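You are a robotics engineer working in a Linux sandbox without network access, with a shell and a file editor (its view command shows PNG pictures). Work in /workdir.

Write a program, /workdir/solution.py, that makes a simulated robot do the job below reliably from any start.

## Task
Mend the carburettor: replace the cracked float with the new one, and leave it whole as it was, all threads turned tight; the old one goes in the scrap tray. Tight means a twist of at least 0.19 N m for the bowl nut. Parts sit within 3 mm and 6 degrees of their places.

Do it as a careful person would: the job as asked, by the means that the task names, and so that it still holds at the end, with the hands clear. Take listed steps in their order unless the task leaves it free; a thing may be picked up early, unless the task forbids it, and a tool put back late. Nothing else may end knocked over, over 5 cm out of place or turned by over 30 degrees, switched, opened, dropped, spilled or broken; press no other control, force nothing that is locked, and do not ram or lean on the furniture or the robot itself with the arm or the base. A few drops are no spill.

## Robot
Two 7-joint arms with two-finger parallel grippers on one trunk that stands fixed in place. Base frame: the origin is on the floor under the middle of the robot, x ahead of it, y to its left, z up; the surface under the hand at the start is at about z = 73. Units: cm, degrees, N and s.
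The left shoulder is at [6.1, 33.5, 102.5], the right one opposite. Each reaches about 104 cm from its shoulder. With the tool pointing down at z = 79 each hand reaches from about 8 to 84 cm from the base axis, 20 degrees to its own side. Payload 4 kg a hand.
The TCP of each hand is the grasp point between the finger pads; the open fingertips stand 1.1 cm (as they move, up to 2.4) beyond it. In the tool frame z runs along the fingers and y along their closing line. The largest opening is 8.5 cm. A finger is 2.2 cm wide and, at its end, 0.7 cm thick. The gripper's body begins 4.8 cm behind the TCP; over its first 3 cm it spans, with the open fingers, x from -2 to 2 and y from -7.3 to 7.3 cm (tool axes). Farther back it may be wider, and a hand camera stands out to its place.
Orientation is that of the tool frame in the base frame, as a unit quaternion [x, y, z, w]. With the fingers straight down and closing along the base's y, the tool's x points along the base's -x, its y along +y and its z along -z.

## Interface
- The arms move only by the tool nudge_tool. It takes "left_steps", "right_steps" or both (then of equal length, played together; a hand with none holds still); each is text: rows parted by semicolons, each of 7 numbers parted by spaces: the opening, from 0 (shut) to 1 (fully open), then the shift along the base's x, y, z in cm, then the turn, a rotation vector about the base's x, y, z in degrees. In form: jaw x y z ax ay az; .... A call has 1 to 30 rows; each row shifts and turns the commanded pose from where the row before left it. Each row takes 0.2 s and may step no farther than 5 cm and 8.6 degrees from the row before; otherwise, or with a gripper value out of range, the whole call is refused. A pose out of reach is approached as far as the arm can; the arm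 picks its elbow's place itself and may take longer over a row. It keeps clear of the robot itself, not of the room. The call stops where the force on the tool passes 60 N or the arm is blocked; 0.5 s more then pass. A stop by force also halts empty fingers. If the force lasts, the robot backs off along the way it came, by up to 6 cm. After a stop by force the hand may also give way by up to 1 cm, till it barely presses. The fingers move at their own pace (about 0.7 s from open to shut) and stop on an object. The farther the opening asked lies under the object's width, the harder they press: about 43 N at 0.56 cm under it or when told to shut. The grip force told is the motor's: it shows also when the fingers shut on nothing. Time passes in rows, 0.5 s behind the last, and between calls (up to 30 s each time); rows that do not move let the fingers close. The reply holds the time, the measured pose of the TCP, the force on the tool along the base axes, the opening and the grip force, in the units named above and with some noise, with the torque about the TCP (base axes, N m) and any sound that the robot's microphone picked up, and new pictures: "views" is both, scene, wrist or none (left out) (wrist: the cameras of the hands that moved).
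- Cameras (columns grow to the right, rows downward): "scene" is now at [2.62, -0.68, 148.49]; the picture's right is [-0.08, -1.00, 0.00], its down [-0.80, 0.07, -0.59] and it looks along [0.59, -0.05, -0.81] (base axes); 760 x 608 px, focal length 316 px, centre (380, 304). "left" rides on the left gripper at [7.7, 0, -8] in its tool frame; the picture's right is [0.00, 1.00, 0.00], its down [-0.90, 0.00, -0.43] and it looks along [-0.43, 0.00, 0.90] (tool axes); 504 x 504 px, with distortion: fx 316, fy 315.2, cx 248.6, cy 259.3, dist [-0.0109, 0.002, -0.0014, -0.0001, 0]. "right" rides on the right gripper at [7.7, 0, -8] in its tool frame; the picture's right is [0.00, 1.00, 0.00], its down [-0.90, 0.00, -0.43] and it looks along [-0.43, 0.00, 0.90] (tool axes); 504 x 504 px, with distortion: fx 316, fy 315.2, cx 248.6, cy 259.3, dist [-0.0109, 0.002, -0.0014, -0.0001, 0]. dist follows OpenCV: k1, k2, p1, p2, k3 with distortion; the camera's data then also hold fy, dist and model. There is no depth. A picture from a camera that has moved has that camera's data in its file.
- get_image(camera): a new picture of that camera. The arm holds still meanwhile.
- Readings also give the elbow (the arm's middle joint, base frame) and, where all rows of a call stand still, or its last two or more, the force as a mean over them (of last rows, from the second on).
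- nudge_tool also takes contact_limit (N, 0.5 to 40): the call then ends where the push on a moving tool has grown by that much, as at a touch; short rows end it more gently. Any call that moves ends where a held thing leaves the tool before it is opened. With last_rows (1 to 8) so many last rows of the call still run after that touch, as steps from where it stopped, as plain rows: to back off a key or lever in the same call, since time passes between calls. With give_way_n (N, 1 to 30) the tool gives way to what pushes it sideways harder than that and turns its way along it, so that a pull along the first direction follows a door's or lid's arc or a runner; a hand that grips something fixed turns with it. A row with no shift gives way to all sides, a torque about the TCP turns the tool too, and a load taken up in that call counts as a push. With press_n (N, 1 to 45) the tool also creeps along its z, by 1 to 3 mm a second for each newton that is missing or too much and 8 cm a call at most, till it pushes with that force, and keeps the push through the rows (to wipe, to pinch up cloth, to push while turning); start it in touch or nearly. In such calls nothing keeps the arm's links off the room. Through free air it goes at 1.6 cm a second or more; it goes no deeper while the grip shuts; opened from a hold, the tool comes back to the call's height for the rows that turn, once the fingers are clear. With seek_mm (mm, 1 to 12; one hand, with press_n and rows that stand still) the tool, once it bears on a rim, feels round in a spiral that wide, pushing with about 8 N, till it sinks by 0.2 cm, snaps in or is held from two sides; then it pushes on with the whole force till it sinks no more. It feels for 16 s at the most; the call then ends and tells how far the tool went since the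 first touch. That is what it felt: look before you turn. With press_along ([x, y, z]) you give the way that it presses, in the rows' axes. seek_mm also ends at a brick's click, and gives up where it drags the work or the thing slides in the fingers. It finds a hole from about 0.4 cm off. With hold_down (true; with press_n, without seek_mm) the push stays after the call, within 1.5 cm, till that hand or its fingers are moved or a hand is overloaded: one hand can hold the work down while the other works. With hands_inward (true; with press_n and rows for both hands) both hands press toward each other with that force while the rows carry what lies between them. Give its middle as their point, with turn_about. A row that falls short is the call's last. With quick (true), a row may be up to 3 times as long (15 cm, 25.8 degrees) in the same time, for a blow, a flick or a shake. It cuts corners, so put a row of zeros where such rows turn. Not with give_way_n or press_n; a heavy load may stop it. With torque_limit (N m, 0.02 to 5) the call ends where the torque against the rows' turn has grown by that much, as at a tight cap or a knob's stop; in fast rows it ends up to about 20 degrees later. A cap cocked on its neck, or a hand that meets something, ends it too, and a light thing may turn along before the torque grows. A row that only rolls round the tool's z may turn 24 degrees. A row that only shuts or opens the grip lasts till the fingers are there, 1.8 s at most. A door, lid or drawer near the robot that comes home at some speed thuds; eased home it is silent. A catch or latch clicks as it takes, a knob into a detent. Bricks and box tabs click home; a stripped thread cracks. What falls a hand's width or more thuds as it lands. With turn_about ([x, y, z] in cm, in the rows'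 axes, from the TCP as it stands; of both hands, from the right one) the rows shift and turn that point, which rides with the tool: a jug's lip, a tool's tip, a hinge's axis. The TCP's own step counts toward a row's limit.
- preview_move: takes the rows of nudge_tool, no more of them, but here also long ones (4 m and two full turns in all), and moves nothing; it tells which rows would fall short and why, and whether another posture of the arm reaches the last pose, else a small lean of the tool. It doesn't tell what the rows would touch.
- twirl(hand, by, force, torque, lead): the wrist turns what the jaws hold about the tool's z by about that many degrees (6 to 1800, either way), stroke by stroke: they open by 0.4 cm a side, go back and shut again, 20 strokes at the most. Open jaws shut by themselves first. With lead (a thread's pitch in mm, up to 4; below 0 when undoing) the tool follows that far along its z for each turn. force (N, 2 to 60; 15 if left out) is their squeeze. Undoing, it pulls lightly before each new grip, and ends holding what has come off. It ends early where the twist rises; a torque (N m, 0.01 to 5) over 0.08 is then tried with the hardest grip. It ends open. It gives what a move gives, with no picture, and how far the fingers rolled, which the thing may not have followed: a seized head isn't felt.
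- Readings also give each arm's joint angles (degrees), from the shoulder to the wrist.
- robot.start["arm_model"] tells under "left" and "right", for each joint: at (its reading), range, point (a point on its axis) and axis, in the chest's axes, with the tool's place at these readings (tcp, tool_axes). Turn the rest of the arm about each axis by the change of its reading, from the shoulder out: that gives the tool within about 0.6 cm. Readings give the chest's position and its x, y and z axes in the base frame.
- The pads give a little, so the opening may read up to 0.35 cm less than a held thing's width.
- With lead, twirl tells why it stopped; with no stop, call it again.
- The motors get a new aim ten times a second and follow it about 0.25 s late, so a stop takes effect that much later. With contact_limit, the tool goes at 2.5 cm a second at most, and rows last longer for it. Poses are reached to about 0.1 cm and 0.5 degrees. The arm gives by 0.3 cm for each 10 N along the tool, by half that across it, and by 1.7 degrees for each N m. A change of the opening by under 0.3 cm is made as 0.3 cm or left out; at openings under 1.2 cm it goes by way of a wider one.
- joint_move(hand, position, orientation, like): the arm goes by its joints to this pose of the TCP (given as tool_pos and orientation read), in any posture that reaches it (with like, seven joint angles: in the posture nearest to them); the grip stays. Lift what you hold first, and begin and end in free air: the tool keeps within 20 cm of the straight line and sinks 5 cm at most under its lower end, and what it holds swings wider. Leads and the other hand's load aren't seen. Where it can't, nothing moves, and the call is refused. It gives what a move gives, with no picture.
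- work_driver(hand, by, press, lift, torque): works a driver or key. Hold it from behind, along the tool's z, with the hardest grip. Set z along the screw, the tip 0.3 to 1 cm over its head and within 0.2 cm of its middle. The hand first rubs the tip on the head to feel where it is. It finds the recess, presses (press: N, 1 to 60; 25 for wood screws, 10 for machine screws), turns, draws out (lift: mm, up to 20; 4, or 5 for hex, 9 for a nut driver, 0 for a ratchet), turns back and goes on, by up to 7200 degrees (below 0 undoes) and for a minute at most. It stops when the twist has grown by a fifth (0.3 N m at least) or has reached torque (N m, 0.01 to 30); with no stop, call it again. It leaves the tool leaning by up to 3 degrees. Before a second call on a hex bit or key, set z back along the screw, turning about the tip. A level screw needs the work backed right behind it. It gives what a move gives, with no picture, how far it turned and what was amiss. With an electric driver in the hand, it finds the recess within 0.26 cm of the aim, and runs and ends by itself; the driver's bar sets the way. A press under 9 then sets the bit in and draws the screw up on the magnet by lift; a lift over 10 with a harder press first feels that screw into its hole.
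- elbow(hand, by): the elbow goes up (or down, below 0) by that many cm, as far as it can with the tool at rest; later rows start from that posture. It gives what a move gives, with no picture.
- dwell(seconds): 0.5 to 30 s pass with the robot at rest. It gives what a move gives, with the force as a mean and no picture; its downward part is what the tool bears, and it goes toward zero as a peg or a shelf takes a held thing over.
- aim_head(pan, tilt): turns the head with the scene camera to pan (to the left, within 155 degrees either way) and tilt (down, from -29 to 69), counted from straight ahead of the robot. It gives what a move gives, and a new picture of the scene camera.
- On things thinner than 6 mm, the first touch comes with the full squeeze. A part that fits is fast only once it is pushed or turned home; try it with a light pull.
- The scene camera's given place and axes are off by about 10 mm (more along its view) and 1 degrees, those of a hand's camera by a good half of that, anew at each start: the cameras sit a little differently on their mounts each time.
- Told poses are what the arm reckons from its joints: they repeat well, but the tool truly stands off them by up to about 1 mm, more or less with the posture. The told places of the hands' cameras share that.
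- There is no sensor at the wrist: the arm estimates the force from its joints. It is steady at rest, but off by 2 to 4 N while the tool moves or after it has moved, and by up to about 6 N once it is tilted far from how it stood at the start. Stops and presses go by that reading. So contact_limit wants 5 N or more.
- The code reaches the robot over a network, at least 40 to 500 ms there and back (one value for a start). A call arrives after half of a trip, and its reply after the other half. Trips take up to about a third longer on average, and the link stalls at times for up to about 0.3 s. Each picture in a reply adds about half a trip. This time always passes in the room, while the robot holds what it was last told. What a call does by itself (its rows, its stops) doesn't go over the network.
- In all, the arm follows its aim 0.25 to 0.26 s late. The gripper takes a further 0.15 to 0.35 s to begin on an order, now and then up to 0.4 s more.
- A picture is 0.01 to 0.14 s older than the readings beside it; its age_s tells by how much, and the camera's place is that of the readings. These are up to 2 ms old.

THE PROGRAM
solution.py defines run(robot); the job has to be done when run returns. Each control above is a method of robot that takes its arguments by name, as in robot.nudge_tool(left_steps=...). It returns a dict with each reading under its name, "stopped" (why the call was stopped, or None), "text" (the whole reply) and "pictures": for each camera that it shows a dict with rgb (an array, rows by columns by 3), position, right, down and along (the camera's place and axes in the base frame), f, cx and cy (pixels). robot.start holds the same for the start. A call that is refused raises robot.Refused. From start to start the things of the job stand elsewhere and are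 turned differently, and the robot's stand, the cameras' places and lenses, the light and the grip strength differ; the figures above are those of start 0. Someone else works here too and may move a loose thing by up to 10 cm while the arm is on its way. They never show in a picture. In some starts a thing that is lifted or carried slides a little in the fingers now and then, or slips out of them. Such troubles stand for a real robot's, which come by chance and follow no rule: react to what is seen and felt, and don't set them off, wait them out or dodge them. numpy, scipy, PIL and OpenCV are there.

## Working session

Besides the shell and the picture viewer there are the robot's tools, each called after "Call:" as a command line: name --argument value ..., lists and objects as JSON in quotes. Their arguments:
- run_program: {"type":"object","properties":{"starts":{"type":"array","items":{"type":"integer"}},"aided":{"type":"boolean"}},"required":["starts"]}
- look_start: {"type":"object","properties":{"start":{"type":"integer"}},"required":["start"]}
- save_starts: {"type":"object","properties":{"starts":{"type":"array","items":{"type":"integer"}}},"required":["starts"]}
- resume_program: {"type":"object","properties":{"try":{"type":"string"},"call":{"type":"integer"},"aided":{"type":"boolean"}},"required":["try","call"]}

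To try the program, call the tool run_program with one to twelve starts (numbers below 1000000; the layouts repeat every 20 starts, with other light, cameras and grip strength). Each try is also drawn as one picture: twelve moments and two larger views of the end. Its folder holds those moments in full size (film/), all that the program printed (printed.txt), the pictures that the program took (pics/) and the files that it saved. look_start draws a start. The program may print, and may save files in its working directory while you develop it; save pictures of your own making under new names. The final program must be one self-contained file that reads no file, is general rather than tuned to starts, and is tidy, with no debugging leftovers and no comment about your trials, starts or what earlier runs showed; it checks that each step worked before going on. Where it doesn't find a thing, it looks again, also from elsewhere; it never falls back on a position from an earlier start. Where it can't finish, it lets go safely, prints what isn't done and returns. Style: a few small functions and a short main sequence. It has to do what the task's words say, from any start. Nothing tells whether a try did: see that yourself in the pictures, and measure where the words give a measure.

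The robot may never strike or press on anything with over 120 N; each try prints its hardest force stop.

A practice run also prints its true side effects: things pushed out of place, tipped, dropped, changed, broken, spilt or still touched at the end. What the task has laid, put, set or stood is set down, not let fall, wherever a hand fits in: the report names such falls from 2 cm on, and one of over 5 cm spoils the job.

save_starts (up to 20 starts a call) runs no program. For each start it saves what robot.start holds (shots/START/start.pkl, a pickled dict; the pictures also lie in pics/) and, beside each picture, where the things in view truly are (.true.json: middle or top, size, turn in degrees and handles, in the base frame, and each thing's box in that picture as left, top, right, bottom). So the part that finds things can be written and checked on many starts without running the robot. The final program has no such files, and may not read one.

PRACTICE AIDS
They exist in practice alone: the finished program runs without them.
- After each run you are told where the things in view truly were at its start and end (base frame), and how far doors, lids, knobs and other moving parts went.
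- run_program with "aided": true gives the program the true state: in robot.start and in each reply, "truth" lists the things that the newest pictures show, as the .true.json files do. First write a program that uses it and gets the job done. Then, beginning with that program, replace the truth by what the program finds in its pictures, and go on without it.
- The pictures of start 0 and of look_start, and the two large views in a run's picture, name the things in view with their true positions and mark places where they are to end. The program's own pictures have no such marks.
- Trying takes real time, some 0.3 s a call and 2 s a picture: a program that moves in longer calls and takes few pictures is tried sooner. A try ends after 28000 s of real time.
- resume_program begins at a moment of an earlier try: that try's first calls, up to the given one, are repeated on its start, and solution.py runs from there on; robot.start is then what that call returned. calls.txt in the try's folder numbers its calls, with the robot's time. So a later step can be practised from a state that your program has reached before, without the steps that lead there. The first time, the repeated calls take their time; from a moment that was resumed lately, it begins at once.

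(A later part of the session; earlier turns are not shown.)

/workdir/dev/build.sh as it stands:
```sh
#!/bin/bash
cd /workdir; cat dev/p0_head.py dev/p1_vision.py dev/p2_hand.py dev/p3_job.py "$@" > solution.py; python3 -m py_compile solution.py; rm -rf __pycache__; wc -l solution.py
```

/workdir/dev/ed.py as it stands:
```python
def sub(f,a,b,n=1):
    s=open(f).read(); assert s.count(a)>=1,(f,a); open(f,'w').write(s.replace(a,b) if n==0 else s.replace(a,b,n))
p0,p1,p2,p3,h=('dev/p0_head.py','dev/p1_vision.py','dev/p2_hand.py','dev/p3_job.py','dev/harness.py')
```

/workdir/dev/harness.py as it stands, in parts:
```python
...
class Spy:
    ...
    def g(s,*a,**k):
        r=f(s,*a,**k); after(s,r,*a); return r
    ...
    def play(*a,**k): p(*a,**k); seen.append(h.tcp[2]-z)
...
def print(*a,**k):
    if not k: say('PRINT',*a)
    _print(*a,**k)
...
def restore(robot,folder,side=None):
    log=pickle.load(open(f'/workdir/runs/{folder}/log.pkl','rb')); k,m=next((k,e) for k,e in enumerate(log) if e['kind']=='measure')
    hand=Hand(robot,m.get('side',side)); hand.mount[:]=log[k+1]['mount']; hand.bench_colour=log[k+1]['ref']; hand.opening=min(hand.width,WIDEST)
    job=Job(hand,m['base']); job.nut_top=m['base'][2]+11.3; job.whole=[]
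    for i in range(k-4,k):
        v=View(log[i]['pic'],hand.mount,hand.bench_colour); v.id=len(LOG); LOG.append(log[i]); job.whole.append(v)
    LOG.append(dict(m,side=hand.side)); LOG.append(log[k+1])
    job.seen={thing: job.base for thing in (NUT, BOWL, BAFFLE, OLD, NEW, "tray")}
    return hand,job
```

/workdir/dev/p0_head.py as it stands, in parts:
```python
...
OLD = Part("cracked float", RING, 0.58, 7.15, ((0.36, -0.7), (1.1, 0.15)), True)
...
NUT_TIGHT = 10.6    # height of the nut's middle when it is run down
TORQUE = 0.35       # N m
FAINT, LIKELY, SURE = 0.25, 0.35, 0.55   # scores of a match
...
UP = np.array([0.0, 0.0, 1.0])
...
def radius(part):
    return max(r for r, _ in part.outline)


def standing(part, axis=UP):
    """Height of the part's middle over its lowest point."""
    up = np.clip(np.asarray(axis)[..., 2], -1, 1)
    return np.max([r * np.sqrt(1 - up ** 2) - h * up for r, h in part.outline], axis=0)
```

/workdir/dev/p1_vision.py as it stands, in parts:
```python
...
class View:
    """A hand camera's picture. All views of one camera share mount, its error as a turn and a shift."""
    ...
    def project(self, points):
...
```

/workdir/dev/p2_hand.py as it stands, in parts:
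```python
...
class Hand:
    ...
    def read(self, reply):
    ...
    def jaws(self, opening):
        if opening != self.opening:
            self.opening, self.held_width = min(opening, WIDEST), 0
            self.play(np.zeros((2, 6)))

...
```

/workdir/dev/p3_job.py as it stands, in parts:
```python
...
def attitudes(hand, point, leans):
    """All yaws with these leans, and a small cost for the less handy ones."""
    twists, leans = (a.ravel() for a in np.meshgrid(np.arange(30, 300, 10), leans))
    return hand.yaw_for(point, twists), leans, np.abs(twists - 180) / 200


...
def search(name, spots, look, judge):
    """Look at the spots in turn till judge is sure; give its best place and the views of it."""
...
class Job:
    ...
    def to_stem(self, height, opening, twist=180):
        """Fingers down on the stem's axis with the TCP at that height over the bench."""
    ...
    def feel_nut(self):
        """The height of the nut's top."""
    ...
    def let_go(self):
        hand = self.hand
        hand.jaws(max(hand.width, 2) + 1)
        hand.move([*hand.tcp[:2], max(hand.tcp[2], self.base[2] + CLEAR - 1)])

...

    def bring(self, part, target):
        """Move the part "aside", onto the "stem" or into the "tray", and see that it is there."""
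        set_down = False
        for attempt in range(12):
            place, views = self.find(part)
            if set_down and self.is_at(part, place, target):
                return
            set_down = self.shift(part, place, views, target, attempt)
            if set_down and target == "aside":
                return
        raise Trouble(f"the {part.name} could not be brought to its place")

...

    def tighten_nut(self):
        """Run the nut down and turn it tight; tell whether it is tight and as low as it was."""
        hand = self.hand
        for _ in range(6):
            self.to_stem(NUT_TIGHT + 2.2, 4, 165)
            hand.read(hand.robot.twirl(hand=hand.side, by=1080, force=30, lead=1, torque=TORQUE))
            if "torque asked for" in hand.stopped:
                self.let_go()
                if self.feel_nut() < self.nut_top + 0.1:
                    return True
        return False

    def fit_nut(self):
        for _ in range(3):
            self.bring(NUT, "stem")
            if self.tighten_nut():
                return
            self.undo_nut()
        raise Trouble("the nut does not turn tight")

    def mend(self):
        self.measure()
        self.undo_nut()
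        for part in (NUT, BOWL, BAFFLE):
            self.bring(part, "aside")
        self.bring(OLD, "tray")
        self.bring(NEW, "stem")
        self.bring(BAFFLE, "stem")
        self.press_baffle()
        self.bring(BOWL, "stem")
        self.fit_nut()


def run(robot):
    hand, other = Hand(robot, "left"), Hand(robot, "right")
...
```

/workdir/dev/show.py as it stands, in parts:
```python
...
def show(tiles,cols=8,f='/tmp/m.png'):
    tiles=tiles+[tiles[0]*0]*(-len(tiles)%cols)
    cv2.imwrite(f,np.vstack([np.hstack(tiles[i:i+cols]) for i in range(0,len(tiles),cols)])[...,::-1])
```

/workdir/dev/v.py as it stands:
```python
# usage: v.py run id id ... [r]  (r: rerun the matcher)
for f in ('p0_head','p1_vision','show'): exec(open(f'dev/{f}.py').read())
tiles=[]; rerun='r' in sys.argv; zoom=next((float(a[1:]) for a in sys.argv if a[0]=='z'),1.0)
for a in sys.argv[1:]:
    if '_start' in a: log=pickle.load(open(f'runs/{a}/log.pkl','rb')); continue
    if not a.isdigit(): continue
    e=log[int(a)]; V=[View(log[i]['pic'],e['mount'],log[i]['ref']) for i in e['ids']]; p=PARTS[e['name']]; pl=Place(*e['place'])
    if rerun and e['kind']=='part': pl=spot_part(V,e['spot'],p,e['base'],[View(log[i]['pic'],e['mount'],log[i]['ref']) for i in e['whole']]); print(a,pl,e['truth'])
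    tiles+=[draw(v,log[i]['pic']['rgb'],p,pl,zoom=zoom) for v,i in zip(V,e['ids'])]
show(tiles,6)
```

Call:
resume_program --try "023_start2" --call 38 --aided true

```text
start 2: the program ran to its end; ended at 310 s after 94 calls; force stops 0; side effects: none; picture: runs/027_start2/film.png
truly, at the start (base frame, cm): new float middle [69.5, -10.7, 74.0], turned -19.0 degrees; float bowl middle [59.2, -10.0, 80.7], turned -90.0 degrees; bowl nut middle [59.2, -10.0, 83.6], turned -90.0 degrees; scrap tray top [71.2, 2.0, 73.4], turned -90.0 degrees; variator boss middle [56.7, -31.0, 74.9], turned -90.0 degrees; plate slide middle [62.2, -30.8, 73.8], turned -90.0 degrees; flange nut middle [57.9, 16.0, 74.8], turned -90.0 degrees; stem seal middle [57.9, 20.5, 74.8], turned -90.0 degrees; plate slide middle [66.7, -30.8, 73.8], turned -90.0 degrees; spring seat middle [57.9, 25.3, 75.2], turned -90.0 degrees; outer valve spring middle [63.6, 20.0, 75.9], turned -90.0 degrees; inner valve spring middle [63.6, 25.3, 75.9], turned -90.0 degrees; plate slide middle [71.2, -30.8, 73.8], turned -90.0 degrees; rocker carrier middle [69.5, 18.2, 75.1], turned -90.0 degrees; spring retainer middle [69.7, 25.7, 74.8], turned -90.0 degrees; lapped cylinder head middle [64.0, 36.6, 80.6], turned -90.0 degrees
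truly, at the end (base frame, cm): new float middle [69.5, -10.7, 74.0], turned -19.0 degrees; float bowl middle [59.2, -10.0, 80.7], turned -90.0 degrees; bowl nut middle [59.2, -10.0, 83.6], turned -126.0 degrees; scrap tray top [71.2, 2.0, 73.4], turned -90.0 degrees; scrap tray middle [71.2, 2.0, 74.2], turned -90.0 degrees; variator boss middle [56.7, -31.0, 74.9], turned -90.0 degrees; plate slide middle [66.7, -30.8, 73.8], turned -90.0 degrees; plate slide middle [71.2, -30.8, 73.8], turned -90.0 degrees; flange nut middle [57.9, 16.0, 74.8], turned -90.0 degrees; leaflet middle [90.9, -9.3, 86.3], turned -92.0 degrees; outer valve spring middle [63.6, 20.0, 75.9], turned -90.0 degrees; rocker carrier middle [69.5, 18.2, 75.1], turned -90.0 degrees; stem seal middle [57.9, 20.5, 74.8], turned -90.0 degrees; inner valve spring middle [63.6, 25.3, 75.9], turned -90.0 degrees; spring seat middle [57.9, 25.3, 75.2], turned -90.0 degrees; spring retainer middle [69.7, 25.7, 74.8], turned -90.0 degrees
```

```bash
cd /workdir && cat runs/027_start2/dev.txt | cut -c1-260
```

```text
  80 start yaw -141.0 Tz 0.0 [(83.6, -90.0)] 2.73 44.1 
  82 0 yaw -142.4 Tz 0.32 [(83.6, -92.0)] 2.73 43.9 
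  83 1 yaw -144.1 Tz 0.23 [(83.6, -93.0)] 2.73 43.5 
  84 2 yaw -146.4 Tz 0.18 [(83.6, -95.0)] 2.73 43.7 
  85 3 yaw -148.0 Tz 0.43 [(83.6, -96.0)] 2.73 43.7 
  86 4 yaw -150.1 Tz 0.46 [(83.6, -97.0)] 2.73 43.9 
  87 5 yaw -152.3 Tz 0.43 [(83.6, -97.0)] 2.75 44.6 
  88 6 yaw -154.2 Tz 0.42 [(83.6, -97.0)] 2.75 44.1 
  89 7 yaw -156.3 Tz 0.35 [(83.6, -97.0)] 2.75 43.6 
  90 8 yaw -158.4 Tz 0.23 [(83.6, -97.0)] 2.75 43.5 
  91 9 yaw -160.4 Tz 0.28 [(83.6, -97.0)] 2.75 43.6 
  92 10 yaw -162.5 Tz 0.25 [(83.6, -97.0)] 2.73 43.8 
  94 11 yaw -164.8 Tz -0.11 [(83.6, -97.0)] 2.73 43.5 
  95 12 yaw -169.6 Tz 0.19 [(83.6, -97.0)] 2.68 43.7 
  96 13 yaw -174.3 Tz 0.53 [(83.6, -97.0)] 2.68 43.8 
  97 14 yaw -179.0 Tz 0.58 [(83.6, -100.0)] 2.73 43.6 
  98 15 yaw -184.4 Tz 0.45 [(83.6, -100.0)] 2.73 44.0 
 100 open yaw -185.0 Tz 0.07 [(83.6, -100.0)] 4.05 0.0 
 107 loosened yaw -80.8 Tz 0.03 [(83.6, -39.0)] 4.0 0.0 
 124    stop twirl the twist at the wrist rose to the torque asked for
 124 twirl 0.1 yaw -131.0 Tz -0.07 [(83.6, -86.0)] 4.07 0.1 
 124 t: 124.2 | left_tool_pos: [31.92, 45.07, 107.94] | left_orientation: [-0.531, 0.847, -0.004, 0.0] | left_ft_force: [-0.1, -0.4, 1.7] | left_mean force: [-0.19, -0.42, 1.6] | left_ft_torque: [0.08, -0.15, 0.07] | left_gripper_width: 8.51 | left_gripper_for
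 130 loosened yaw -81.1 Tz -0.05 [(83.6, -34.0)] 3.96 0.1 
 148    stop twirl the twist at the wrist rose to the torque asked for
 148 twirl 0.19 yaw -143.9 Tz -0.02 [(83.6, -99.0)] 4.07 0.0 
 148 t: 148.3 | left_tool_pos: [31.92, 45.07, 107.94] | left_orientation: [-0.531, 0.847, -0.004, 0.0] | left_ft_force: [-0.4, -0.5, 1.3] | left_mean force: [-0.52, -0.48, 1.35] | left_ft_torque: [0.06, -0.14, 0.05] | left_gripper_width: 8.51 | left_gripper_fo
 154 loosened yaw -81.0 Tz 0.01 [(83.6, -38.0)] 4.0 0.0 
 172    stop twirl the twist at the wrist rose to the torque asked for
 172 twirl 0.25 yaw -139.9 Tz -0.07 [(83.6, -124.0)] 4.07 0.1 
 172 t: 171.5 | left_tool_pos: [31.92, 45.07, 107.94] | left_orientation: [-0.531, 0.847, -0.004, 0.0] | left_ft_force: [-0.2, -0.5, 1.2] | left_mean force: [-0.28, -0.59, 1.26] | left_ft_torque: [0.08, -0.14, -0.01] | left_gripper_width: 8.51 | left_gripper_f
 177 loosened yaw -81.1 Tz -0.06 [(83.6, -124.0)] 4.0 0.1 
 192    stop twirl the twist at the wrist rose to the torque asked for
 192 twirl 0.35 yaw -143.2 Tz -0.15 [(83.6, -124.0)] 4.07 0.0 
 192 t: 192.4 | left_tool_pos: [31.92, 45.07, 107.94] | left_orientation: [-0.531, 0.847, -0.004, 0.0] | left_ft_force: [-0.6, -0.3, 1.2] | left_mean force: [-0.52, -0.3, 1.22] | left_ft_torque: [0.12, -0.19, 0.03] | left_gripper_width: 8.51 | left_gripper_for
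 198 loosened yaw -80.9 Tz -0.08 [(83.6, -124.0)] 3.96 0.1 
 247 twirl 0.5 yaw -263.4 Tz 0.05 [(83.6, -125.0)] 4.07 0.1 
 247 t: 247.2 | left_tool_pos: [31.92, 45.07, 107.94] | left_orientation: [-0.531, 0.847, -0.004, 0.0] | left_ft_force: [0.0, 1.0, 1.2] | left_mean force: [0.12, 0.84, 1.05] | left_ft_torque: [-0.06, 0.0, 0.11] | left_gripper_width: 8.51 | left_gripper_force: 
 256 loosened yaw -81.2 Tz 0.09 [(83.6, -125.0)] 3.96 0.1 
 297 twirl 0.7 yaw -321.3 Tz -0.04 [(83.6, -125.0)] 4.07 0.1 
 297 t: 296.6 | left_tool_pos: [31.92, 45.07, 107.94] | left_orientation: [-0.531, 0.847, -0.004, 0.0] | left_ft_force: [1.4, 0.9, 1.1] | left_mean force: [1.36, 0.87, 1.08] | left_ft_torque: [-0.08, 0.11, 0.06] | left_gripper_width: 8.51 | left_gripper_force:
 306 fast slip yaw -201.0 Tz 0.16 [(83.6, -125.0)] 2.68 43.6 
 307 fast slip yaw -260.9 Tz 0.2 [(83.6, -126.0)] 2.68 43.8 
```

```bash
cd /workdir && python3 - <<'E'
exec(open('dev/ed.py').read())
sub(p0,'TORQUE = 0.35 ','TORQUE = 0.28 ')
s=open(p3).read()
a=s.index('    def tighten_nut(self):'); b=s.index('    def fit_nut')
s=s[:a]+'''    def tighten_nut(self):
        """Run the nut down till the torque is reached twice running, then turn on till the hardest grip slides.
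        Tell whether it is tight and as low as it was."""
        hand, reached = self.hand, 0
        for _ in range(8):
            self.to_stem(NUT_TIGHT + 2.2, 4, 165)
            hand.read(hand.robot.twirl(hand=hand.side, by=1080, force=30, lead=1, torque=TORQUE))
            reached = reached + 1 if "torque asked for" in hand.stopped else 0
            if reached == 2:
                self.to_stem(NUT_TIGHT + 1.9, 4, 165)
                hand.jaws(0)
                hand.play([[0, 0, 0, 0, 0, -2]] * 25)
                self.let_go()
                return self.feel_nut() < self.nut_top + 0.15
        return False

'''+s[b:]
open(p3,'w').write(s)
sub(p3,'np.arange(30, 300, 10)','np.arange(40, 281, 10)')
sub(p3,'''    def bring(self, part, target):
        """Move the part "aside", onto the "stem" or into the "tray", and see that it is there."""
        set_down = False
''','''    def bring(self, part, target, set_down=False):
        """Move the part "aside", onto the "stem" or into the "tray", and see that it is there."""
''')
sub(p3,'''        self.fit_nut()

''','''        self.fit_nut()
        self.bring(OLD, "tray", set_down=True)

''')
E
dev/build.sh dev/harness.py
```

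```text
792 solution.py
```

Call:
run_program --starts '[3,4,5,6,7]' --aided true

```text
start 3: the program ran to its end; ended at 884 s after 453 calls; force stops 1, the hardest at 60 N; side effects: none; picture: runs/028_start3/film.png
truly, at the start (base frame, cm): new float middle [73.7, -7.5, 74.0], turned 100.0 degrees; float bowl middle [59.2, -5.0, 80.7], turned -90.0 degrees; bowl nut middle [59.2, -5.0, 83.6], turned -90.0 degrees; scrap tray top [71.2, 7.0, 73.4], turned -90.0 degrees; variator boss middle [56.7, -26.0, 74.9], turned -90.0 degrees; plate slide middle [62.2, -25.8, 73.8], turned -90.0 degrees; plate slide middle [66.7, -25.8, 73.8], turned -90.0 degrees; flange nut middle [57.9, 21.0, 74.8], turned -90.0 degrees; stem seal middle [57.9, 25.5, 74.8], turned -90.0 degrees; plate slide middle [71.2, -25.8, 73.8], turned -90.0 degrees; spring seat middle [57.9, 30.3, 75.2], turned -90.0 degrees; outer valve spring middle [63.6, 25.0, 75.9], turned -90.0 degrees; roller weight middle [56.7, -50.0, 74.7], turned -90.0 degrees; inner valve spring middle [63.6, 30.3, 75.9], turned -90.0 degrees; roller weight middle [61.7, -50.0, 74.7], turned -90.0 degrees; rocker carrier middle [69.5, 23.2, 75.1], turned -90.0 degrees
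truly, at the end (base frame, cm): new float middle [59.2, -4.9, 80.1], turned 2.0 degrees; float bowl middle [47.5, 1.9, 75.2], turned -83.0 degrees; jet baffle middle [59.2, -4.9, 81.9], turned -104.0 degrees; bowl nut middle [46.1, -5.2, 73.7], turned -102.0 degrees; cracked float middle [70.8, 6.9, 74.4], turned -87.0 degrees; scrap tray top [71.2, 7.0, 73.4], turned -90.0 degrees; roller weight middle [56.7, -50.0, 74.7], turned -90.0 degrees; roller weight middle [56.7, -54.5, 74.7], turned -90.0 degrees; spring seat middle [57.9, 52.7, 75.2], turned -90.0 degrees; roller weight middle [56.7, -59.0, 74.7], turned -90.0 degrees; spring seat middle [57.9, 30.3, 75.2], turned -90.0 degrees; lapped cylinder head middle [64.0, 41.6, 80.6], turned -90.0 degrees; roller weight middle [61.7, -50.0, 74.7], turned -90.0 degrees
float bowl: it slipped out of the fingers
float bowl: it slipped out of the fingers
jet baffle: it slipped out of the fingers
Not done: the baffle does not go home.

start 4: the program ran to its end; ended at 1074 s after 434 calls; force stops 0; side effects: none; picture: runs/028_start4/film.png
truly, at the start (base frame, cm): new float middle [68.9, -13.4, 74.0], turned -104.0 degrees; float bowl middle [54.2, -10.0, 80.7], turned -90.0 degrees; bowl nut middle [54.2, -10.0, 83.6], turned -90.0 degrees; scrap tray top [66.2, 2.0, 73.4], turned -90.0 degrees; flange nut middle [52.9, 16.0, 74.8], turned -90.0 degrees; stem seal middle [52.9, 20.5, 74.8], turned -90.0 degrees; spring seat middle [52.9, 25.3, 75.2], turned -90.0 degrees; outer valve spring middle [58.6, 20.0, 75.9], turned -90.0 degrees; variator boss middle [51.7, -31.0, 74.9], turned -90.0 degrees; inner valve spring middle [58.6, 25.3, 75.9], turned -90.0 degrees; rocker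 carrier middle [64.5, 18.2, 75.1], turned -90.0 degrees; plate slide middle [57.2, -30.8, 73.8], turned -90.0 degrees; lapped cylinder head middle [59.0, 36.6, 80.6], turned -90.0 degrees; spring retainer middle [64.7, 25.7, 74.8], turned -90.0 degrees
truly, at the end (base frame, cm): new float middle [54.2, -10.0, 80.1], turned -126.0 degrees; float bowl middle [54.3, -10.0, 80.7], turned -78.0 degrees; bowl nut middle [54.2, -10.0, 83.6], turned -133.0 degrees; cracked float middle [66.3, 1.9, 74.4], turned -136.0 degrees; scrap tray top [66.2, 2.0, 73.4], turned -90.0 degrees; spring seat middle [52.9, 47.7, 75.2], turned -90.0 degrees; roller weight middle [51.7, -55.0, 74.7], turned -90.0 degrees; variator boss middle [51.7, -31.0, 74.9], turned -90.0 degrees; roller weight middle [51.7, -59.5, 74.7], turned -90.0 degrees; inner valve spring middle [58.6, 47.7, 75.9], turned -90.0 degrees; lapped cylinder head middle [59.0, 36.6, 80.6], turned -90.0 degrees; roller weight middle [56.7, -55.0, 74.7], turned -90.0 degrees; roller weight middle [51.7, -64.0, 74.7], turned -90.0 degrees; spring seat middle [52.9, 25.3, 75.2], turned -90.0 degrees; roller holder middle [54.2, -59.5, 73.5], turned -90.0 degrees; roller weight middle [56.7, -59.5, 74.7], turned -90.0 degrees
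bowl nut: it is no longer there
The carburettor is mended.

start 5: the program ran to its end; ended at 1260 s after 467 calls; force stops 0; side effects: none; picture: runs/028_start5/film.png
truly, at the start (base frame, cm): new float middle [43.6, 3.0, 74.0], turned -165.0 degrees; float bowl middle [59.2, 5.0, 80.7], turned -90.0 degrees; bowl nut middle [59.2, 5.0, 83.6], turned -90.0 degrees; scrap tray top [71.2, 17.0, 73.4], turned -90.0 degrees; variator boss middle [56.7, -16.0, 74.9], turned -90.0 degrees; plate slide middle [62.2, -15.9, 73.8], turned -90.0 degrees; flange nut middle [57.9, 31.0, 74.8], turned -90.0 degrees; plate slide middle [66.7, -15.9, 73.8], turned -90.0 degrees; stem seal middle [57.9, 35.5, 74.8], turned -90.0 degrees; roller weight middle [56.7, -40.0, 74.7], turned -90.0 degrees; spring seat middle [57.9, 40.3, 75.2], turned -90.0 degrees; plate slide middle [71.2, -15.9, 73.8], turned -90.0 degrees; outer valve spring middle [63.6, 35.0, 75.9], turned -90.0 degrees; roller weight middle [61.7, -40.0, 74.7], turned -90.0 degrees; inner valve spring middle [63.6, 40.3, 75.9], turned -90.0 degrees; roller weight middle [56.7, -44.5, 74.7], turned -90.0 degrees
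truly, at the end (base frame, cm): float bowl middle [59.2, 5.1, 80.7], turned -150.0 degrees; bowl nut middle [59.2, 5.0, 83.6], turned -14.0 degrees; cracked float middle [71.2, 17.1, 74.4], turned -56.0 degrees; scrap tray top [71.2, 17.0, 73.4], turned -90.0 degrees; roller weight middle [56.7, -44.5, 74.7], turned -90.0 degrees; roller weight middle [56.7, -49.0, 74.7], turned -90.0 degrees; roller weight middle [56.7, -40.0, 74.7], turned -90.0 degrees; spring seat middle [57.9, 40.3, 75.2], turned -90.0 degrees; stem seal middle [57.9, 35.5, 74.8], turned -90.0 degrees; roller holder middle [59.2, -44.5, 73.5], turned -90.0 degrees; flange nut middle [57.9, 31.0, 74.8], turned -90.0 degrees; roller weight middle [61.7, -44.5, 74.7], turned -90.0 degrees; roller weight middle [61.7, -49.0, 74.7], turned -90.0 degrees; roller weight middle [61.7, -40.0, 74.7], turned -90.0 degrees; lapped cylinder head middle [64.1, 51.6, 80.6], turned -90.0 degrees
jet baffle: the fingers did not close on it
The carburettor is mended.

start 6: the program ran to its end; ended at 1483 s after 547 calls; force stops 0; side effects: none; picture: runs/028_start6/film.png
truly, at the start (base frame, cm): new float middle [45.7, -10.7, 74.0], turned -58.0 degrees; float bowl middle [59.2, -5.0, 80.7], turned -90.0 degrees; bowl nut middle [59.2, -5.0, 83.6], turned -90.0 degrees; scrap tray top [71.2, 7.0, 73.4], turned -90.0 degrees; flange nut middle [57.9, 21.0, 74.8], turned -90.0 degrees; stem seal middle [57.9, 25.5, 74.8], turned -90.0 degrees; spring seat middle [57.9, 30.3, 75.2], turned -90.0 degrees; outer valve spring middle [63.6, 25.0, 75.9], turned -90.0 degrees; variator boss middle [56.7, -26.0, 74.9], turned -90.0 degrees; inner valve spring middle [63.6, 30.3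, 75.9], turned -90.0 degrees; plate slide middle [62.2, -25.8, 73.8], turned -90.0 degrees; rocker carrier middle [69.5, 23.2, 75.1], turned -90.0 degrees; lapped cylinder head middle [64.0, 41.6, 80.6], turned -90.0 degrees; spring retainer middle [69.7, 30.7, 74.8], turned -90.0 degrees; plate slide middle [66.7, -25.8, 73.8], turned -90.0 degrees
truly, at the end (base frame, cm): new float middle [59.3, -5.0, 80.1], turned -59.0 degrees; float bowl middle [59.3, -5.0, 80.7], turned -29.0 degrees; bowl nut middle [59.2, -5.0, 83.6], turned 178.0 degrees; cracked float middle [70.9, 6.8, 74.4], turned -97.0 degrees; scrap tray top [71.2, 7.0, 73.4], turned -90.0 degrees; roller weight middle [56.7, -50.0, 74.7], turned -90.0 degrees; spring seat middle [57.9, 52.7, 75.2], turned -90.0 degrees; roller weight middle [56.7, -54.5, 74.7], turned -90.0 degrees; roller weight middle [56.7, -59.0, 74.7], turned -90.0 degrees; spring seat middle [57.9, 30.3, 75.2], turned -90.0 degrees; lapped cylinder head middle [64.0, 41.6, 80.6], turned -90.0 degrees; roller weight middle [61.7, -50.0, 74.7], turned -90.0 degrees
bowl nut: the hand did not get over it
bowl nut: the hand did not get over it
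The carburettor is mended.

start 7: the program ran to its end; ended at 1084 s after 417 calls; force stops 0; side effects: none; picture: runs/028_start7/film.png
truly, at the start (base frame, cm): new float middle [42.9, -4.8, 74.0], turned -89.0 degrees; float bowl middle [59.2, -5.0, 80.7], turned -90.0 degrees; bowl nut middle [59.2, -5.0, 83.6], turned -90.0 degrees; scrap tray top [64.5, -14.8, 73.4], turned -150.0 degrees; flange nut middle [57.9, 21.0, 74.8], turned -90.0 degrees; stem seal middle [57.9, 25.5, 74.8], turned -90.0 degrees; outer valve spring middle [63.6, 25.0, 75.9], turned -90.0 degrees; spring seat middle [57.9, 30.3, 75.2], turned -90.0 degrees; inner valve spring middle [63.6, 30.3, 75.9], turned -90.0 degrees; rocker carrier middle [69.5, 23.2, 75.1], turned -90.0 degrees; variator boss middle [56.7, -26.0, 74.9], turned -90.0 degrees; spring retainer middle [69.7, 30.7, 74.8], turned -90.0 degrees; plate slide middle [62.2, -25.8, 73.8], turned -90.0 degrees; lapped cylinder head middle [64.0, 41.6, 80.6], turned -90.0 degrees
truly, at the end (base frame, cm): new float middle [59.2, -4.9, 80.1], turned -109.0 degrees; float bowl middle [59.1, -4.9, 80.7], turned -70.0 degrees; bowl nut middle [59.2, -5.0, 83.6], turned -114.0 degrees; cracked float middle [64.6, -14.8, 74.4], turned -90.0 degrees; scrap tray top [64.5, -14.8, 73.4], turned -150.0 degrees; roller weight middle [56.7, -50.0, 74.7], turned -90.0 degrees; roller weight middle [56.7, -54.5, 74.7], turned -90.0 degrees; roller weight middle [56.7, -59.0, 74.7], turned -90.0 degrees; spring seat middle [57.9, 30.3, 75.2], turned -90.0 degrees; lapped cylinder head middle [64.0, 41.6, 80.6], turned -90.0 degrees
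The carburettor is mended.
```

```bash
cd /workdir && cat > dev/sum.py <<'E'
# brief of dev.txt: only the unusual lines
import sys,glob,re
import numpy as np
for d in [d for a in sys.argv[1:] for d in sorted(glob.glob(f'runs/{a}*'))]:
    print('==',d[5:]); pulls=[]
    for l in open(d+'/dev.txt'):
        l=l.rstrip(); w=l.split()
        m=re.search(r'(\d\.\d\d) \[.*tilt (\d+) err \[(.*)\] (\d+)',l)
        if w[1]=='pull': pulls.append(w[2]+('b' if float(w[3])<2.5 else '')); continue
        if m:
            sc=float(m[1]); e=np.array(m[3].split(),float); tt=int(m[4])
            if w[1]=='tray' and np.hypot(*e[:2])<4: continue
            if w[1]=='nut' and sc>.55 and np.abs(e).max()<2: continue
            if w[1] in('part','hover') and sc>.62 and np.hypot(*e[:2])<.25 and abs(e[2])<.32 and tt in(0,180): continue
        if w[1]=='grip' and abs(float(w[5]))<=15 and abs(float(w[7]))<=15: continue
        if w[1]=='put' and 'True' in l and np.abs(np.array(re.search(r'\[(.*)\]',l)[1].split(),float)).max()<.3: continue
        if 'torque asked' in l or 'held thing left' in l: continue
        print(l[:150])
    print('   pulls',' '.join(p for p in pulls if p!='0.00'),len(pulls))
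E
python3 dev/sum.py 028
```

```text
== 028_start3
   9 nut 2 bowl nut 0.30 [63.11 14.48 85.54] tilt 0 err [ 3.91 19.48  1.94] 0
  13 nut 5 bowl nut 0.29 [61.61 20.02 83.82] tilt 0 err [ 2.41 25.02  0.22] 0
  24 nut 11 bowl nut 0.35 [70.71 -8.59 82.92] tilt 0 err [11.51 -3.59 -0.68] 0
  41 nut 17 bowl nut 0.46 [71.83 -5.15 81.69] tilt 0 err [12.63 -0.15 -1.91] 0
  87 nut top 84.27
  87 measure right [59.15 -4.91 72.97] [ 0.26 -0.13  0.42] [0.14 0.23 0.18]
 337 PRINT float bowl: it slipped out of the fingers
 384 PRINT float bowl: it slipped out of the fingers
 487 PRINT jet baffle: it slipped out of the fingers
 560 part 83 cracked float 0.77 [59.16 -4.98 80.15] tilt 179 unseen
 575 tray 87 scrap tray 0.09 [69.01  4.67 73.37] tilt 0 unseen
 601 hover 97 cracked float 0.77 [59.12 -5.01 80.12] tilt 0 unseen
 618 put cracked float True miss [ 0.05 -0.05  0.54] lean -15
 662 part 109 new float 0.61 [73.59 -7.52 74.17] tilt 8 unseen
 723 part 119 new float 0.89 [59.2  -4.81 80.12] tilt 3 unseen
 736 part 123 jet baffle 0.86 [ 42.52 -11.81  73.65] tilt 12 unseen
 748 hover 125 jet baffle 0.88 [ 42.51 -11.91  73.47] tilt 0 unseen
 782 part 129 jet baffle 0.74 [59.21 -4.83 81.96] tilt 7 err [0.01 0.07 0.06] 179
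 843    stop nudge_tool stopped in row 7 (right hand): the force on the tool passed its limit at 60 N (the readings are from after the
 877 PRINT Not done: the baffle does not go home.
   pulls 0.15 0.08 0.20b 0.17b 0.14b 0.16b 14
== 028_start4
  14 nut 5 bowl nut 0.46 [ 65.5  -13.44  83.42] tilt 0 err [11.3  -3.44 -0.18] 0
  74 nut top 84.27
  74 measure right [54.14 -9.99 72.97] [-0.35 -0.4  -0.03] [ 0.13 -0.03  1.1 ]
 731 hover 112 bowl nut 0.00 [ 41.4  -10.44  73.67] tilt 0 err [ 2.9  -6.04 -0.03] 0
 731 PRINT bowl nut: it is no longer there
1039 nut top 84.28
1068 PRINT The carburettor is mended.
   pulls 0.07 0.16 0.00b 11
== 028_start5
  10 nut 2 bowl nut 0.57 [46.89  1.97 79.6 ] tilt 0 err [-12.31  -3.03  -4.  ] 0
  70 nut top 84.29
  70 measure left [59.34  5.05 72.99] [ 0.46 -0.32 -0.15] [ 0.1   0.2  -1.16]
 576 part 70 new float 0.38 [71.18 17.45 74.97] tilt 45 err [27.58 14.45  0.97] 0
 591 part 74 new float 0.31 [71.86 30.28 74.78] tilt 80 err [28.26 27.28  0.78] 0
 605 part 78 new float 0.25 [71.23 17.38 75.05] tilt 39 err [27.63 14.38  1.05] 0
 619 part 82 new float 0.31 [71.85 30.32 74.76] tilt 81 err [28.25 27.32  0.76] 0
 634 part 86 new float 0.38 [45.27  1.52 76.16] tilt 132 err [ 1.67 -1.48  2.16] 0
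 734 PRINT jet baffle: the fingers did not close on it
1222 nut top 84.31
1254 PRINT The carburettor is mended.
   pulls 0.01 0.16 0.04 0.12 0.15 0.00b 13
== 028_start6
  15 nut 5 bowl nut 0.53 [59.07 -5.4  83.42] tilt 0 err [-0.13 -0.4  -0.18] 0
  87 nut top 84.23
  87 measure right [59.17 -5.08 72.93] [-0.39  0.38 -0.12] [-0.37  0.01  0.92]
 536 put cracked float True miss [-0.01 -0.04  0.52] lean -15
 840 grip twist 280 lean 35 up -134 [0.57 0.   1.72]
 885 put bowl nut False miss [ 0.16  0.27 13.76] lean -46
 895 put bowl nut True miss [-0.07  0.06  0.86] lean -55
 917 part 119 bowl nut 0.93 [47.33 -3.96 74.49] tilt 92 err [-0.07 -0.06  0.09] 90
 917 grip twist 180 lean -55 up 37 [-0.82 -0.    1.67]
 941 PRINT bowl nut: the hand did not get over it
 962 part 126 bowl nut 0.90 [47.31 -3.97 74.46] tilt 96 err [-0.09 -0.07  0.06] 90
 962 grip twist 180 lean -55 up 41 [-0.82 -0.    1.67]
 985 PRINT bowl nut: the hand did not get over it
1005 part 133 bowl nut 0.90 [47.31 -3.99 74.54] tilt 96 err [-0.09 -0.09  0.14] 90
1005 grip twist 180 lean -45 up 51 [-0.71 -0.    1.67]
1028 hover 138 bowl nut 0.90 [47.18 -3.94 74.54] tilt 96 err [-0.22 -0.04  0.14] 90
1049 put bowl nut True miss [0.09 0.05 0.96] lean 35
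1069 part 142 bowl nut 0.67 [ 47.03 -10.78  73.67] tilt 170 err [ 0.03 -0.28 -0.03] 0
1069 grip twist 240 lean 35 up -135 [0.57 0.   1.75]
1094 hover 147 bowl nut 0.88 [ 46.6  -10.33  73.67] tilt 170 err [-0.4   0.17 -0.03] 0
1110 put bowl nut False miss [ 0.11 -0.23 13.87] lean -52
1113 put bowl nut False miss [-0.59  6.27 13.9 ] lean -52
1170    stop nudge_tool stopped in row 2 (right hand): it sank and bears again, or is held from two sides; the commanded pose is now t
1439 nut top 84.23
1477 PRINT The carburettor is mended.
   pulls 0.01 0.01 0.02 0.11 0.15 0.01b 12
== 028_start7
   9 nut 2 bowl nut 0.47 [49.03 -5.8  85.66] tilt 0 err [-10.17  -0.8    2.06] 0
  14 nut 5 bowl nut 0.47 [46.73 -8.58 85.83] tilt 0 err [-12.47  -3.58   2.23] 0
  25 nut 11 bowl nut 0.48 [50.54 -3.73 85.91] tilt 0 err [-8.66  1.27  2.31] 0
  89 nut top 84.31
  89 measure right [59.17 -4.99 73.01] [0.42 0.32 0.2 ] [ 0.17 -0.31 -0.52]
 520 part 78 new float 0.35 [ 46.75 -10.69  74.17] tilt 108 err [ 3.85 -5.89  0.17] 0
1049 nut top 84.30
1078 PRINT The carburettor is mended.
   pulls 0.14 0.20 0.00b 11
```

```bash
cd /workdir && grep -n "baffle" runs/028_start3/dev.txt | cut -c1-130; grep -n "bowl nut" runs/028_start6/dev.txt | cut -c1-130; python3 dev/v.py 028_start3 129 123 028_start4 38 44 2>&1 | tail -1; grep "part.*baffle" runs/028_start4/dev.txt
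```

```text
37: 455 part 65 jet baffle 0.72 [59.17 -4.89 81.86] tilt 177 err [-0.03  0.11 -0.04] 0
39: 476 hover 70 jet baffle 0.73 [59.15 -4.92 81.87] tilt 0 err [-0.05  0.08 -0.03] 0
41: 487 PRINT jet baffle: it slipped out of the fingers
42: 504 part 74 jet baffle 0.86 [ 48.42 -11.8   73.61] tilt 3 err [-0.08  0.1   0.11] 180
44: 525 hover 79 jet baffle 0.91 [ 48.47 -11.8   73.47] tilt 0 err [-0.03  0.1  -0.03] 180
45: 542 put jet baffle True miss [-0.08  0.04  0.03] lean -0
61: 736 part 123 jet baffle 0.86 [ 42.52 -11.81  73.65] tilt 12 unseen
63: 748 hover 125 jet baffle 0.88 [ 42.51 -11.91  73.47] tilt 0 unseen
64: 764 put jet baffle True miss [0.06 0.01 0.01] lean 0
65: 782 part 129 jet baffle 0.74 [59.21 -4.83 81.96] tilt 7 err [0.01 0.07 0.06] 179
71: 877 PRINT Not done: the baffle does not go home.
1:  10 nut 2 bowl nut 0.81 [59.1  -5.44 83.55] tilt 0 err [-0.1  -0.44 -0.05] 0
2:  15 nut 5 bowl nut 0.53 [59.07 -5.4  83.42] tilt 0 err [-0.13 -0.4  -0.18] 0
3:  29 nut 8 bowl nut 0.87 [58.67 -5.17 83.  ] tilt 0 err [-0.53 -0.17 -0.6 ] 0
4:  36 nut 11 bowl nut 0.83 [58.66 -5.19 83.  ] tilt 0 err [-0.54 -0.19 -0.6 ] 0
18: 285 part 23 bowl nut 0.92 [59.18 -5.09 84.13] tilt 1 err [-0.02 -0.09 -0.07] 0
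20: 310 hover 28 bowl nut 0.91 [59.11 -5.12 84.13] tilt 0 err [-0.09 -0.12 -0.07] 0
21: 327 put bowl nut True miss [-0.03 -0.01 -0.05] lean 0
57: 840 part 110 bowl nut 0.70 [46.34 -2.96 73.88] tilt 169 err [-0.06 -0.16  0.18] 0
59: 868 hover 115 bowl nut 0.83 [46.3  -2.75 73.88] tilt 169 err [-0.1   0.05  0.18] 0
60: 885 put bowl nut False miss [ 0.16  0.27 13.76] lean -46
61: 895 put bowl nut True miss [-0.07  0.06  0.86] lean -55
62: 917 part 119 bowl nut 0.93 [47.33 -3.96 74.49] tilt 92 err [-0.07 -0.06  0.09] 90
64: 941 PRINT bowl nut: the hand did not get over it
65: 962 part 126 bowl nut 0.90 [47.31 -3.97 74.46] tilt 96 err [-0.09 -0.07  0.06] 90
67: 985 PRINT bowl nut: the hand did not get over it
68:1005 part 133 bowl nut 0.90 [47.31 -3.99 74.54] tilt 96 err [-0.09 -0.09  0.14] 90
70:1028 hover 138 bowl nut 0.90 [47.18 -3.94 74.54] tilt 96 err [-0.22 -0.04  0.14] 90
71:1049 put bowl nut True miss [0.09 0.05 0.96] lean 35
72:1069 part 142 bowl nut 0.67 [ 47.03 -10.78  73.67] tilt 170 err [ 0.03 -0.28 -0.03] 0
74:1094 hover 147 bowl nut 0.88 [ 46.6  -10.33  73.67] tilt 170 err [-0.4   0.17 -0.03] 0
75:1110 put bowl nut False miss [ 0.11 -0.23 13.87] lean -52
76:1113 put bowl nut False miss [-0.59  6.27 13.9 ] lean -52
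77:1132 part 151 bowl nut 0.67 [48.15 -3.52 73.63] tilt 5 err [-0.05 -0.22 -0.07] 0
79:1146 hover 153 bowl nut 0.94 [48.13 -3.48 73.63] tilt 0 err [-0.07 -0.18 -0.07] 0
81:1170 put bowl nut True miss [-0.02  0.06  0.  ] lean -2
82:1189 part 157 bowl nut 0.91 [59.19 -5.05 84.13] tilt 3 err [-0.01 -0.05 -0.07] 0
KeyError: 'ids'
 342 part 41 jet baffle 0.71 [54.16 -9.96 81.98] tilt 2 err [-0.04  0.04  0.08] 0
 567 part 90 jet baffle 0.85 [ 43.58 -18.01  73.65] tilt 171 err [-0.12  0.09  0.15] 0
 611 part 96 jet baffle 0.75 [54.24 -9.9  82.11] tilt 6 err [0.04 0.1  0.11] 0
```

```bash
cd /workdir && python3 dev/v.py 028_start3 74 79 129 028_start4 90 96 028_start6 110 115 151 153
```

```text
(no output)
```

View /tmp/m.png

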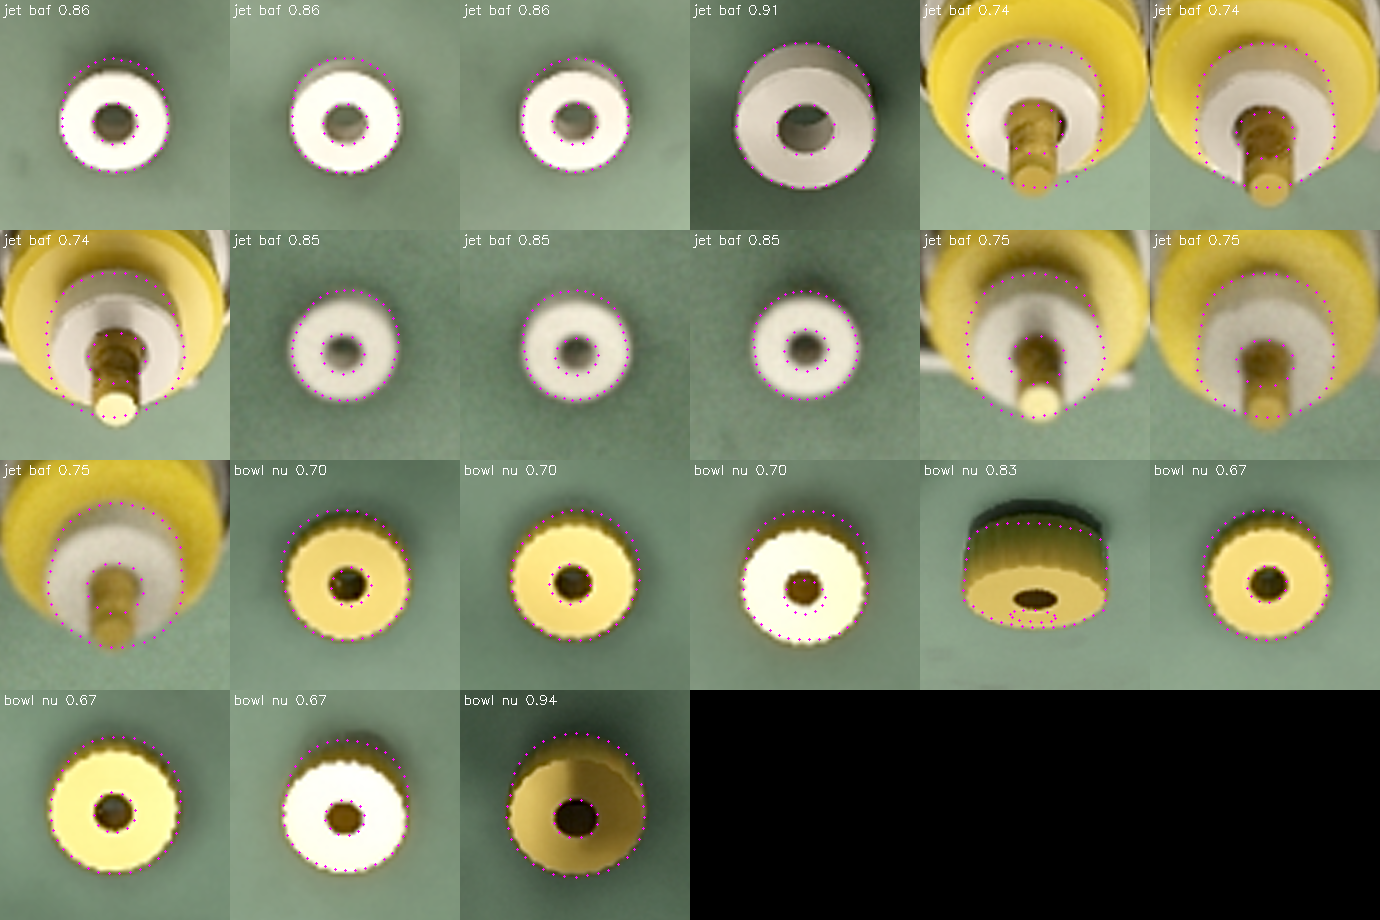

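```bash
cd /workdir && cat > /tmp/faces.py <<'E'
for f in ('p0_head','p1_vision','show'): exec(open(f'dev/{f}.py').read())
tiles=[]
for d in sorted(glob.glob('runs/02[38]*')):
    log=pickle.load(open(d+'/log.pkl','rb'))
    for k,e in enumerate(log):
        if e['kind']=='hover' and e['name']==sys.argv[1] and e['place'][0][2]<76:
            i=e['ids'][0]; v=View(log[i]['pic'],e['mount'],log[i]['ref']); p=PARTS[e['name']]; c=e['place'][0]
            top=c+standing(p)*UP; g=np.mgrid[-1:1:270j,-1:1:270j]*radius(p)*1.35
            px=v.project(top+np.dstack([g[0],g[1],0*g[0]])).astype('float32')
            im=cv2.remap(log[i]['pic']['rgb'],px,None,cv2.INTER_CUBIC)
            cv2.putText(im,'%s %s'%(d[5:],e['truth']['tilt'] if e['truth'] else '?'),(3,14),0,.45,(255,0,255),1); tiles.append(im)
show(tiles,5)
E
python3 /tmp/faces.py "jet baffle"
```

```text
(no output)
```

View /tmp/m.png

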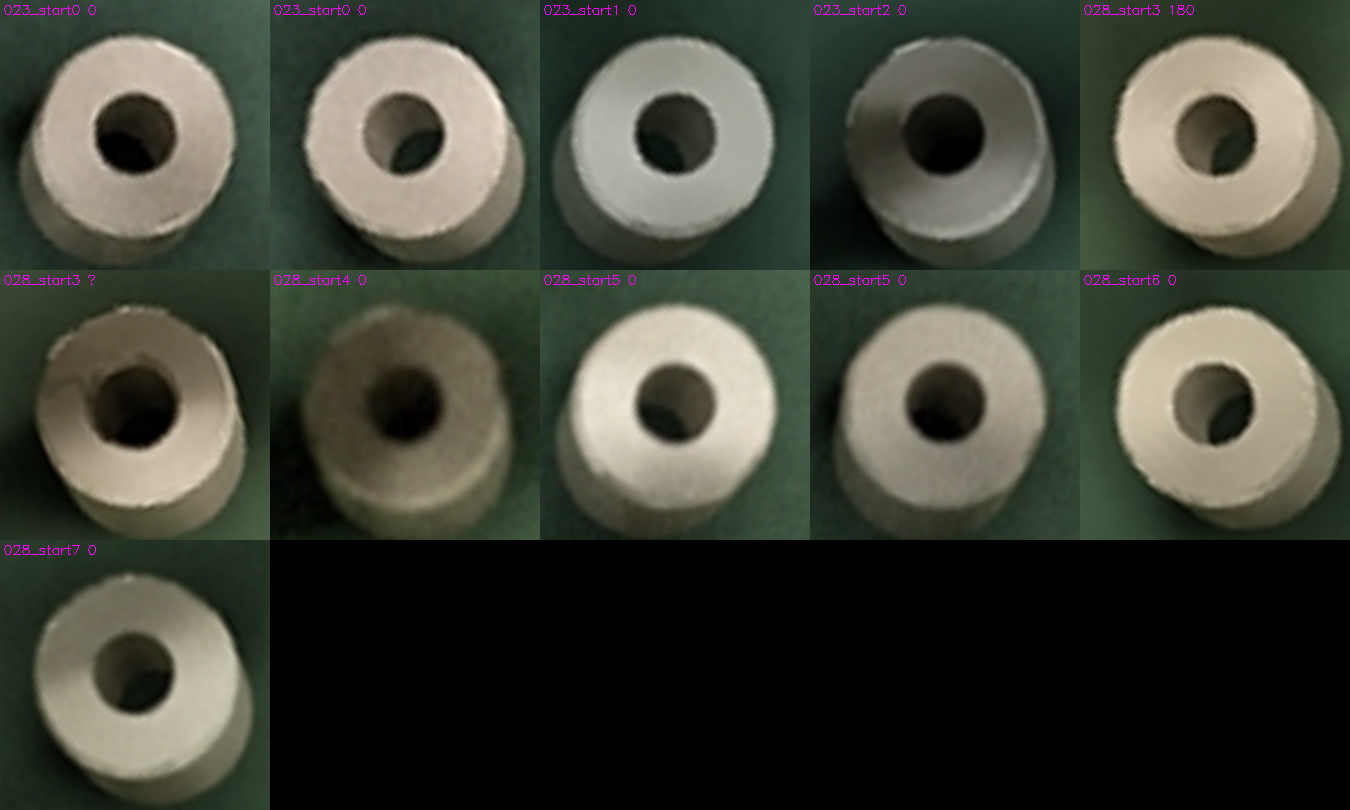

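```bash
cd /workdir && for s in 3 4 5 6 7; do echo == $s; grep -B1 -A1 "press_n': 45" runs/028_start$s/calls.log | cut -c1-190 | sed -E 's/\[[-0-9. ]*\] \{/{/; s/yaw.*z \[[^]]*\]//'; done
```

```text
== 3
397 797 nudge 21 j1.40 {'contact_limit': 6} -> [59.2 -4.9 84.8]  w 1.35 F [0.2, 0.7, -0.4] T [-0.45, 0.14, -0.12] q7 1.9 stopped in 
398 799 nudge 10 j1.40 {'press_n': 45} -> [59.25 -4.87 84.77]  w 1.43 F [-15.6, -7.5, 45.4] T [-0.75, 0.32, 0.04] q7 1.7 
399 800 nudge 2 j1.40 {} -> [59.25 -4.87 84.77]  w 1.43 F [-15.4, -7.6, 45.6] T [-0.75, 0.35, 0.04] q7 1.7 
--
411 819 nudge 21 j1.40 {'contact_limit': 6} -> [59.16 -4.93 84.8 ]  w 1.35 F [-1.0, -0.2, 0.1] T [-0.2, 0.05, -0.07] q7 1.8 stopped 
412 822 nudge 10 j1.40 {'press_n': 45} -> [59.18 -4.89 84.77]  w 1.4 F [-15.1, -8.8, 45.6] T [-0.41, 0.34, -0.06] q7 1.6 
413 822 nudge 2 j1.40 {} -> [59.19 -4.9  84.77]  w 1.43 F [-15.7, -9.1, 47.2] T [-0.43, 0.34, -0.05] q7 1.6 
--
425 841 nudge 20 j1.40 {'contact_limit': 6} -> [59.25 -4.95 84.79]  w 1.43 F [-1.9, 0.8, 0.3] T [-0.22, -0.11, -0.11] q7 1.9 sto
426 843 nudge 10 j1.40 {'press_n': 45} -> [59.41 -4.9  84.81]  w 0.99 F [-1.4, 0.6, 1.6] T [-0.59, 0.12, -0.01] q7 1.8 stopped in row 7 (right hand)
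427 844 nudge 2 j1.40 {} -> [59.44 -4.87 84.8 ]  w 1.4 F [-2.1, 0.2, 4.1] T [-0.57, 0.02, -0.17] q7 1.7 
--
439 862 nudge 20 j1.40 {'contact_limit': 6} -> [59.21 -4.89 84.79]  w 1.35 F [-1.2, -0.1, -0.3] T [-0.17, -0.14, -0.08] q7 1.1 stopp
440 865 nudge 10 j1.40 {'press_n': 45} -> [59.22 -4.93 84.76]  w 1.43 F [-15.8, -9.3, 45.2] T [-0.57, 0.57, -0.15] q7 1.3 
441 866 nudge 2 j1.40 {} -> [59.22 -4.94 84.76]  w 1.43 F [-17.6, -9.8, 49.3] T [-0.55, 0.62, -0.17] q7 1.4 
== 4
310 626 nudge 20 j1.40 {'contact_limit': 6} -> [ 54.1  -10.05  84.96]  w 1.4 F [-0.2, 0.8, 0.3] T [-0.14, 0.12, 0.07] q7 -22.9 stopped
311 629 nudge 10 j1.40 {'press_n': 45} -> [ 54.08 -10.    84.82]  w 1.4 F [-12.2, -7.5, 42.0] T [-0.25, 0.54, -0.13] q7 -23.3 
312 630 nudge 2 j1.40 {} -> [ 54.08 -10.    84.81]  w 1.4 F [-12.1, -7.5, 42.0] T [-0.27, 0.55, -0.13] q7 -23.3 
== 5
363 834 nudge 20 j1.40 {'contact_limit': 6} -> [59.39  5.01 84.97]  w 1.41 F [-0.5, -0.1, 2.0] T [0.15, 0.08, -0.08] q7 10.1 stop
364 837 nudge 10 j1.40 {'press_n': 45} -> [59.38  5.02 84.81]  w 1.48 F [-14.2, 7.0, 45.4] T [0.38, 0.66, -0.06] q7 10.3 
365 838 nudge 2 j1.40 {} -> [59.38  5.02 84.81]  w 1.48 F [-14.2, 6.9, 45.4] T [0.37, 0.65, -0.05] q7 10.3 
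== 6
317 734 nudge 20 j1.40 {'contact_limit': 6} -> [59.23 -5.11 84.93]  w 1.44 F [-1.6, 1.0, 1.3] T [-0.01, -0.29, 0.12] q7 -11.3 stoppe
318 738 nudge 10 j1.40 {'press_n': 45} -> [59.28 -4.96 84.8 ]  w 0.9 F [-14.7, -7.8, 43.9] T [-0.21, 0.25, -0.03] q7 -11.1 
319 740 nudge 2 j1.40 {} -> [59.29 -4.95 84.77]  w 1.09 F [-15.2, -8.2, 44.3] T [-0.26, 0.26, -0.02] q7 -11.1 
== 7
313 661 nudge 20 j1.40 {'contact_limit': 6} -> [59.24 -4.99 84.99]  w 1.4 F [-0.3, -0.1, 0.5] T [0.15, -0.08, -0.04] q7 -13.1 stopped 
314 664 nudge 10 j1.40 {'press_n': 45} -> [59.2  -4.99 84.68]  w 2.71 F [-14.9, -9.3, 43.0] T [-0.06, 0.2, 0.01] q7 -13.2 
315 665 nudge 2 j1.40 {} -> [59.19 -4.99 84.82]  w 1.31 F [-14.6, -10.0, 44.9] T [-0.12, 0.37, -0.11] q7 -13.2 
```

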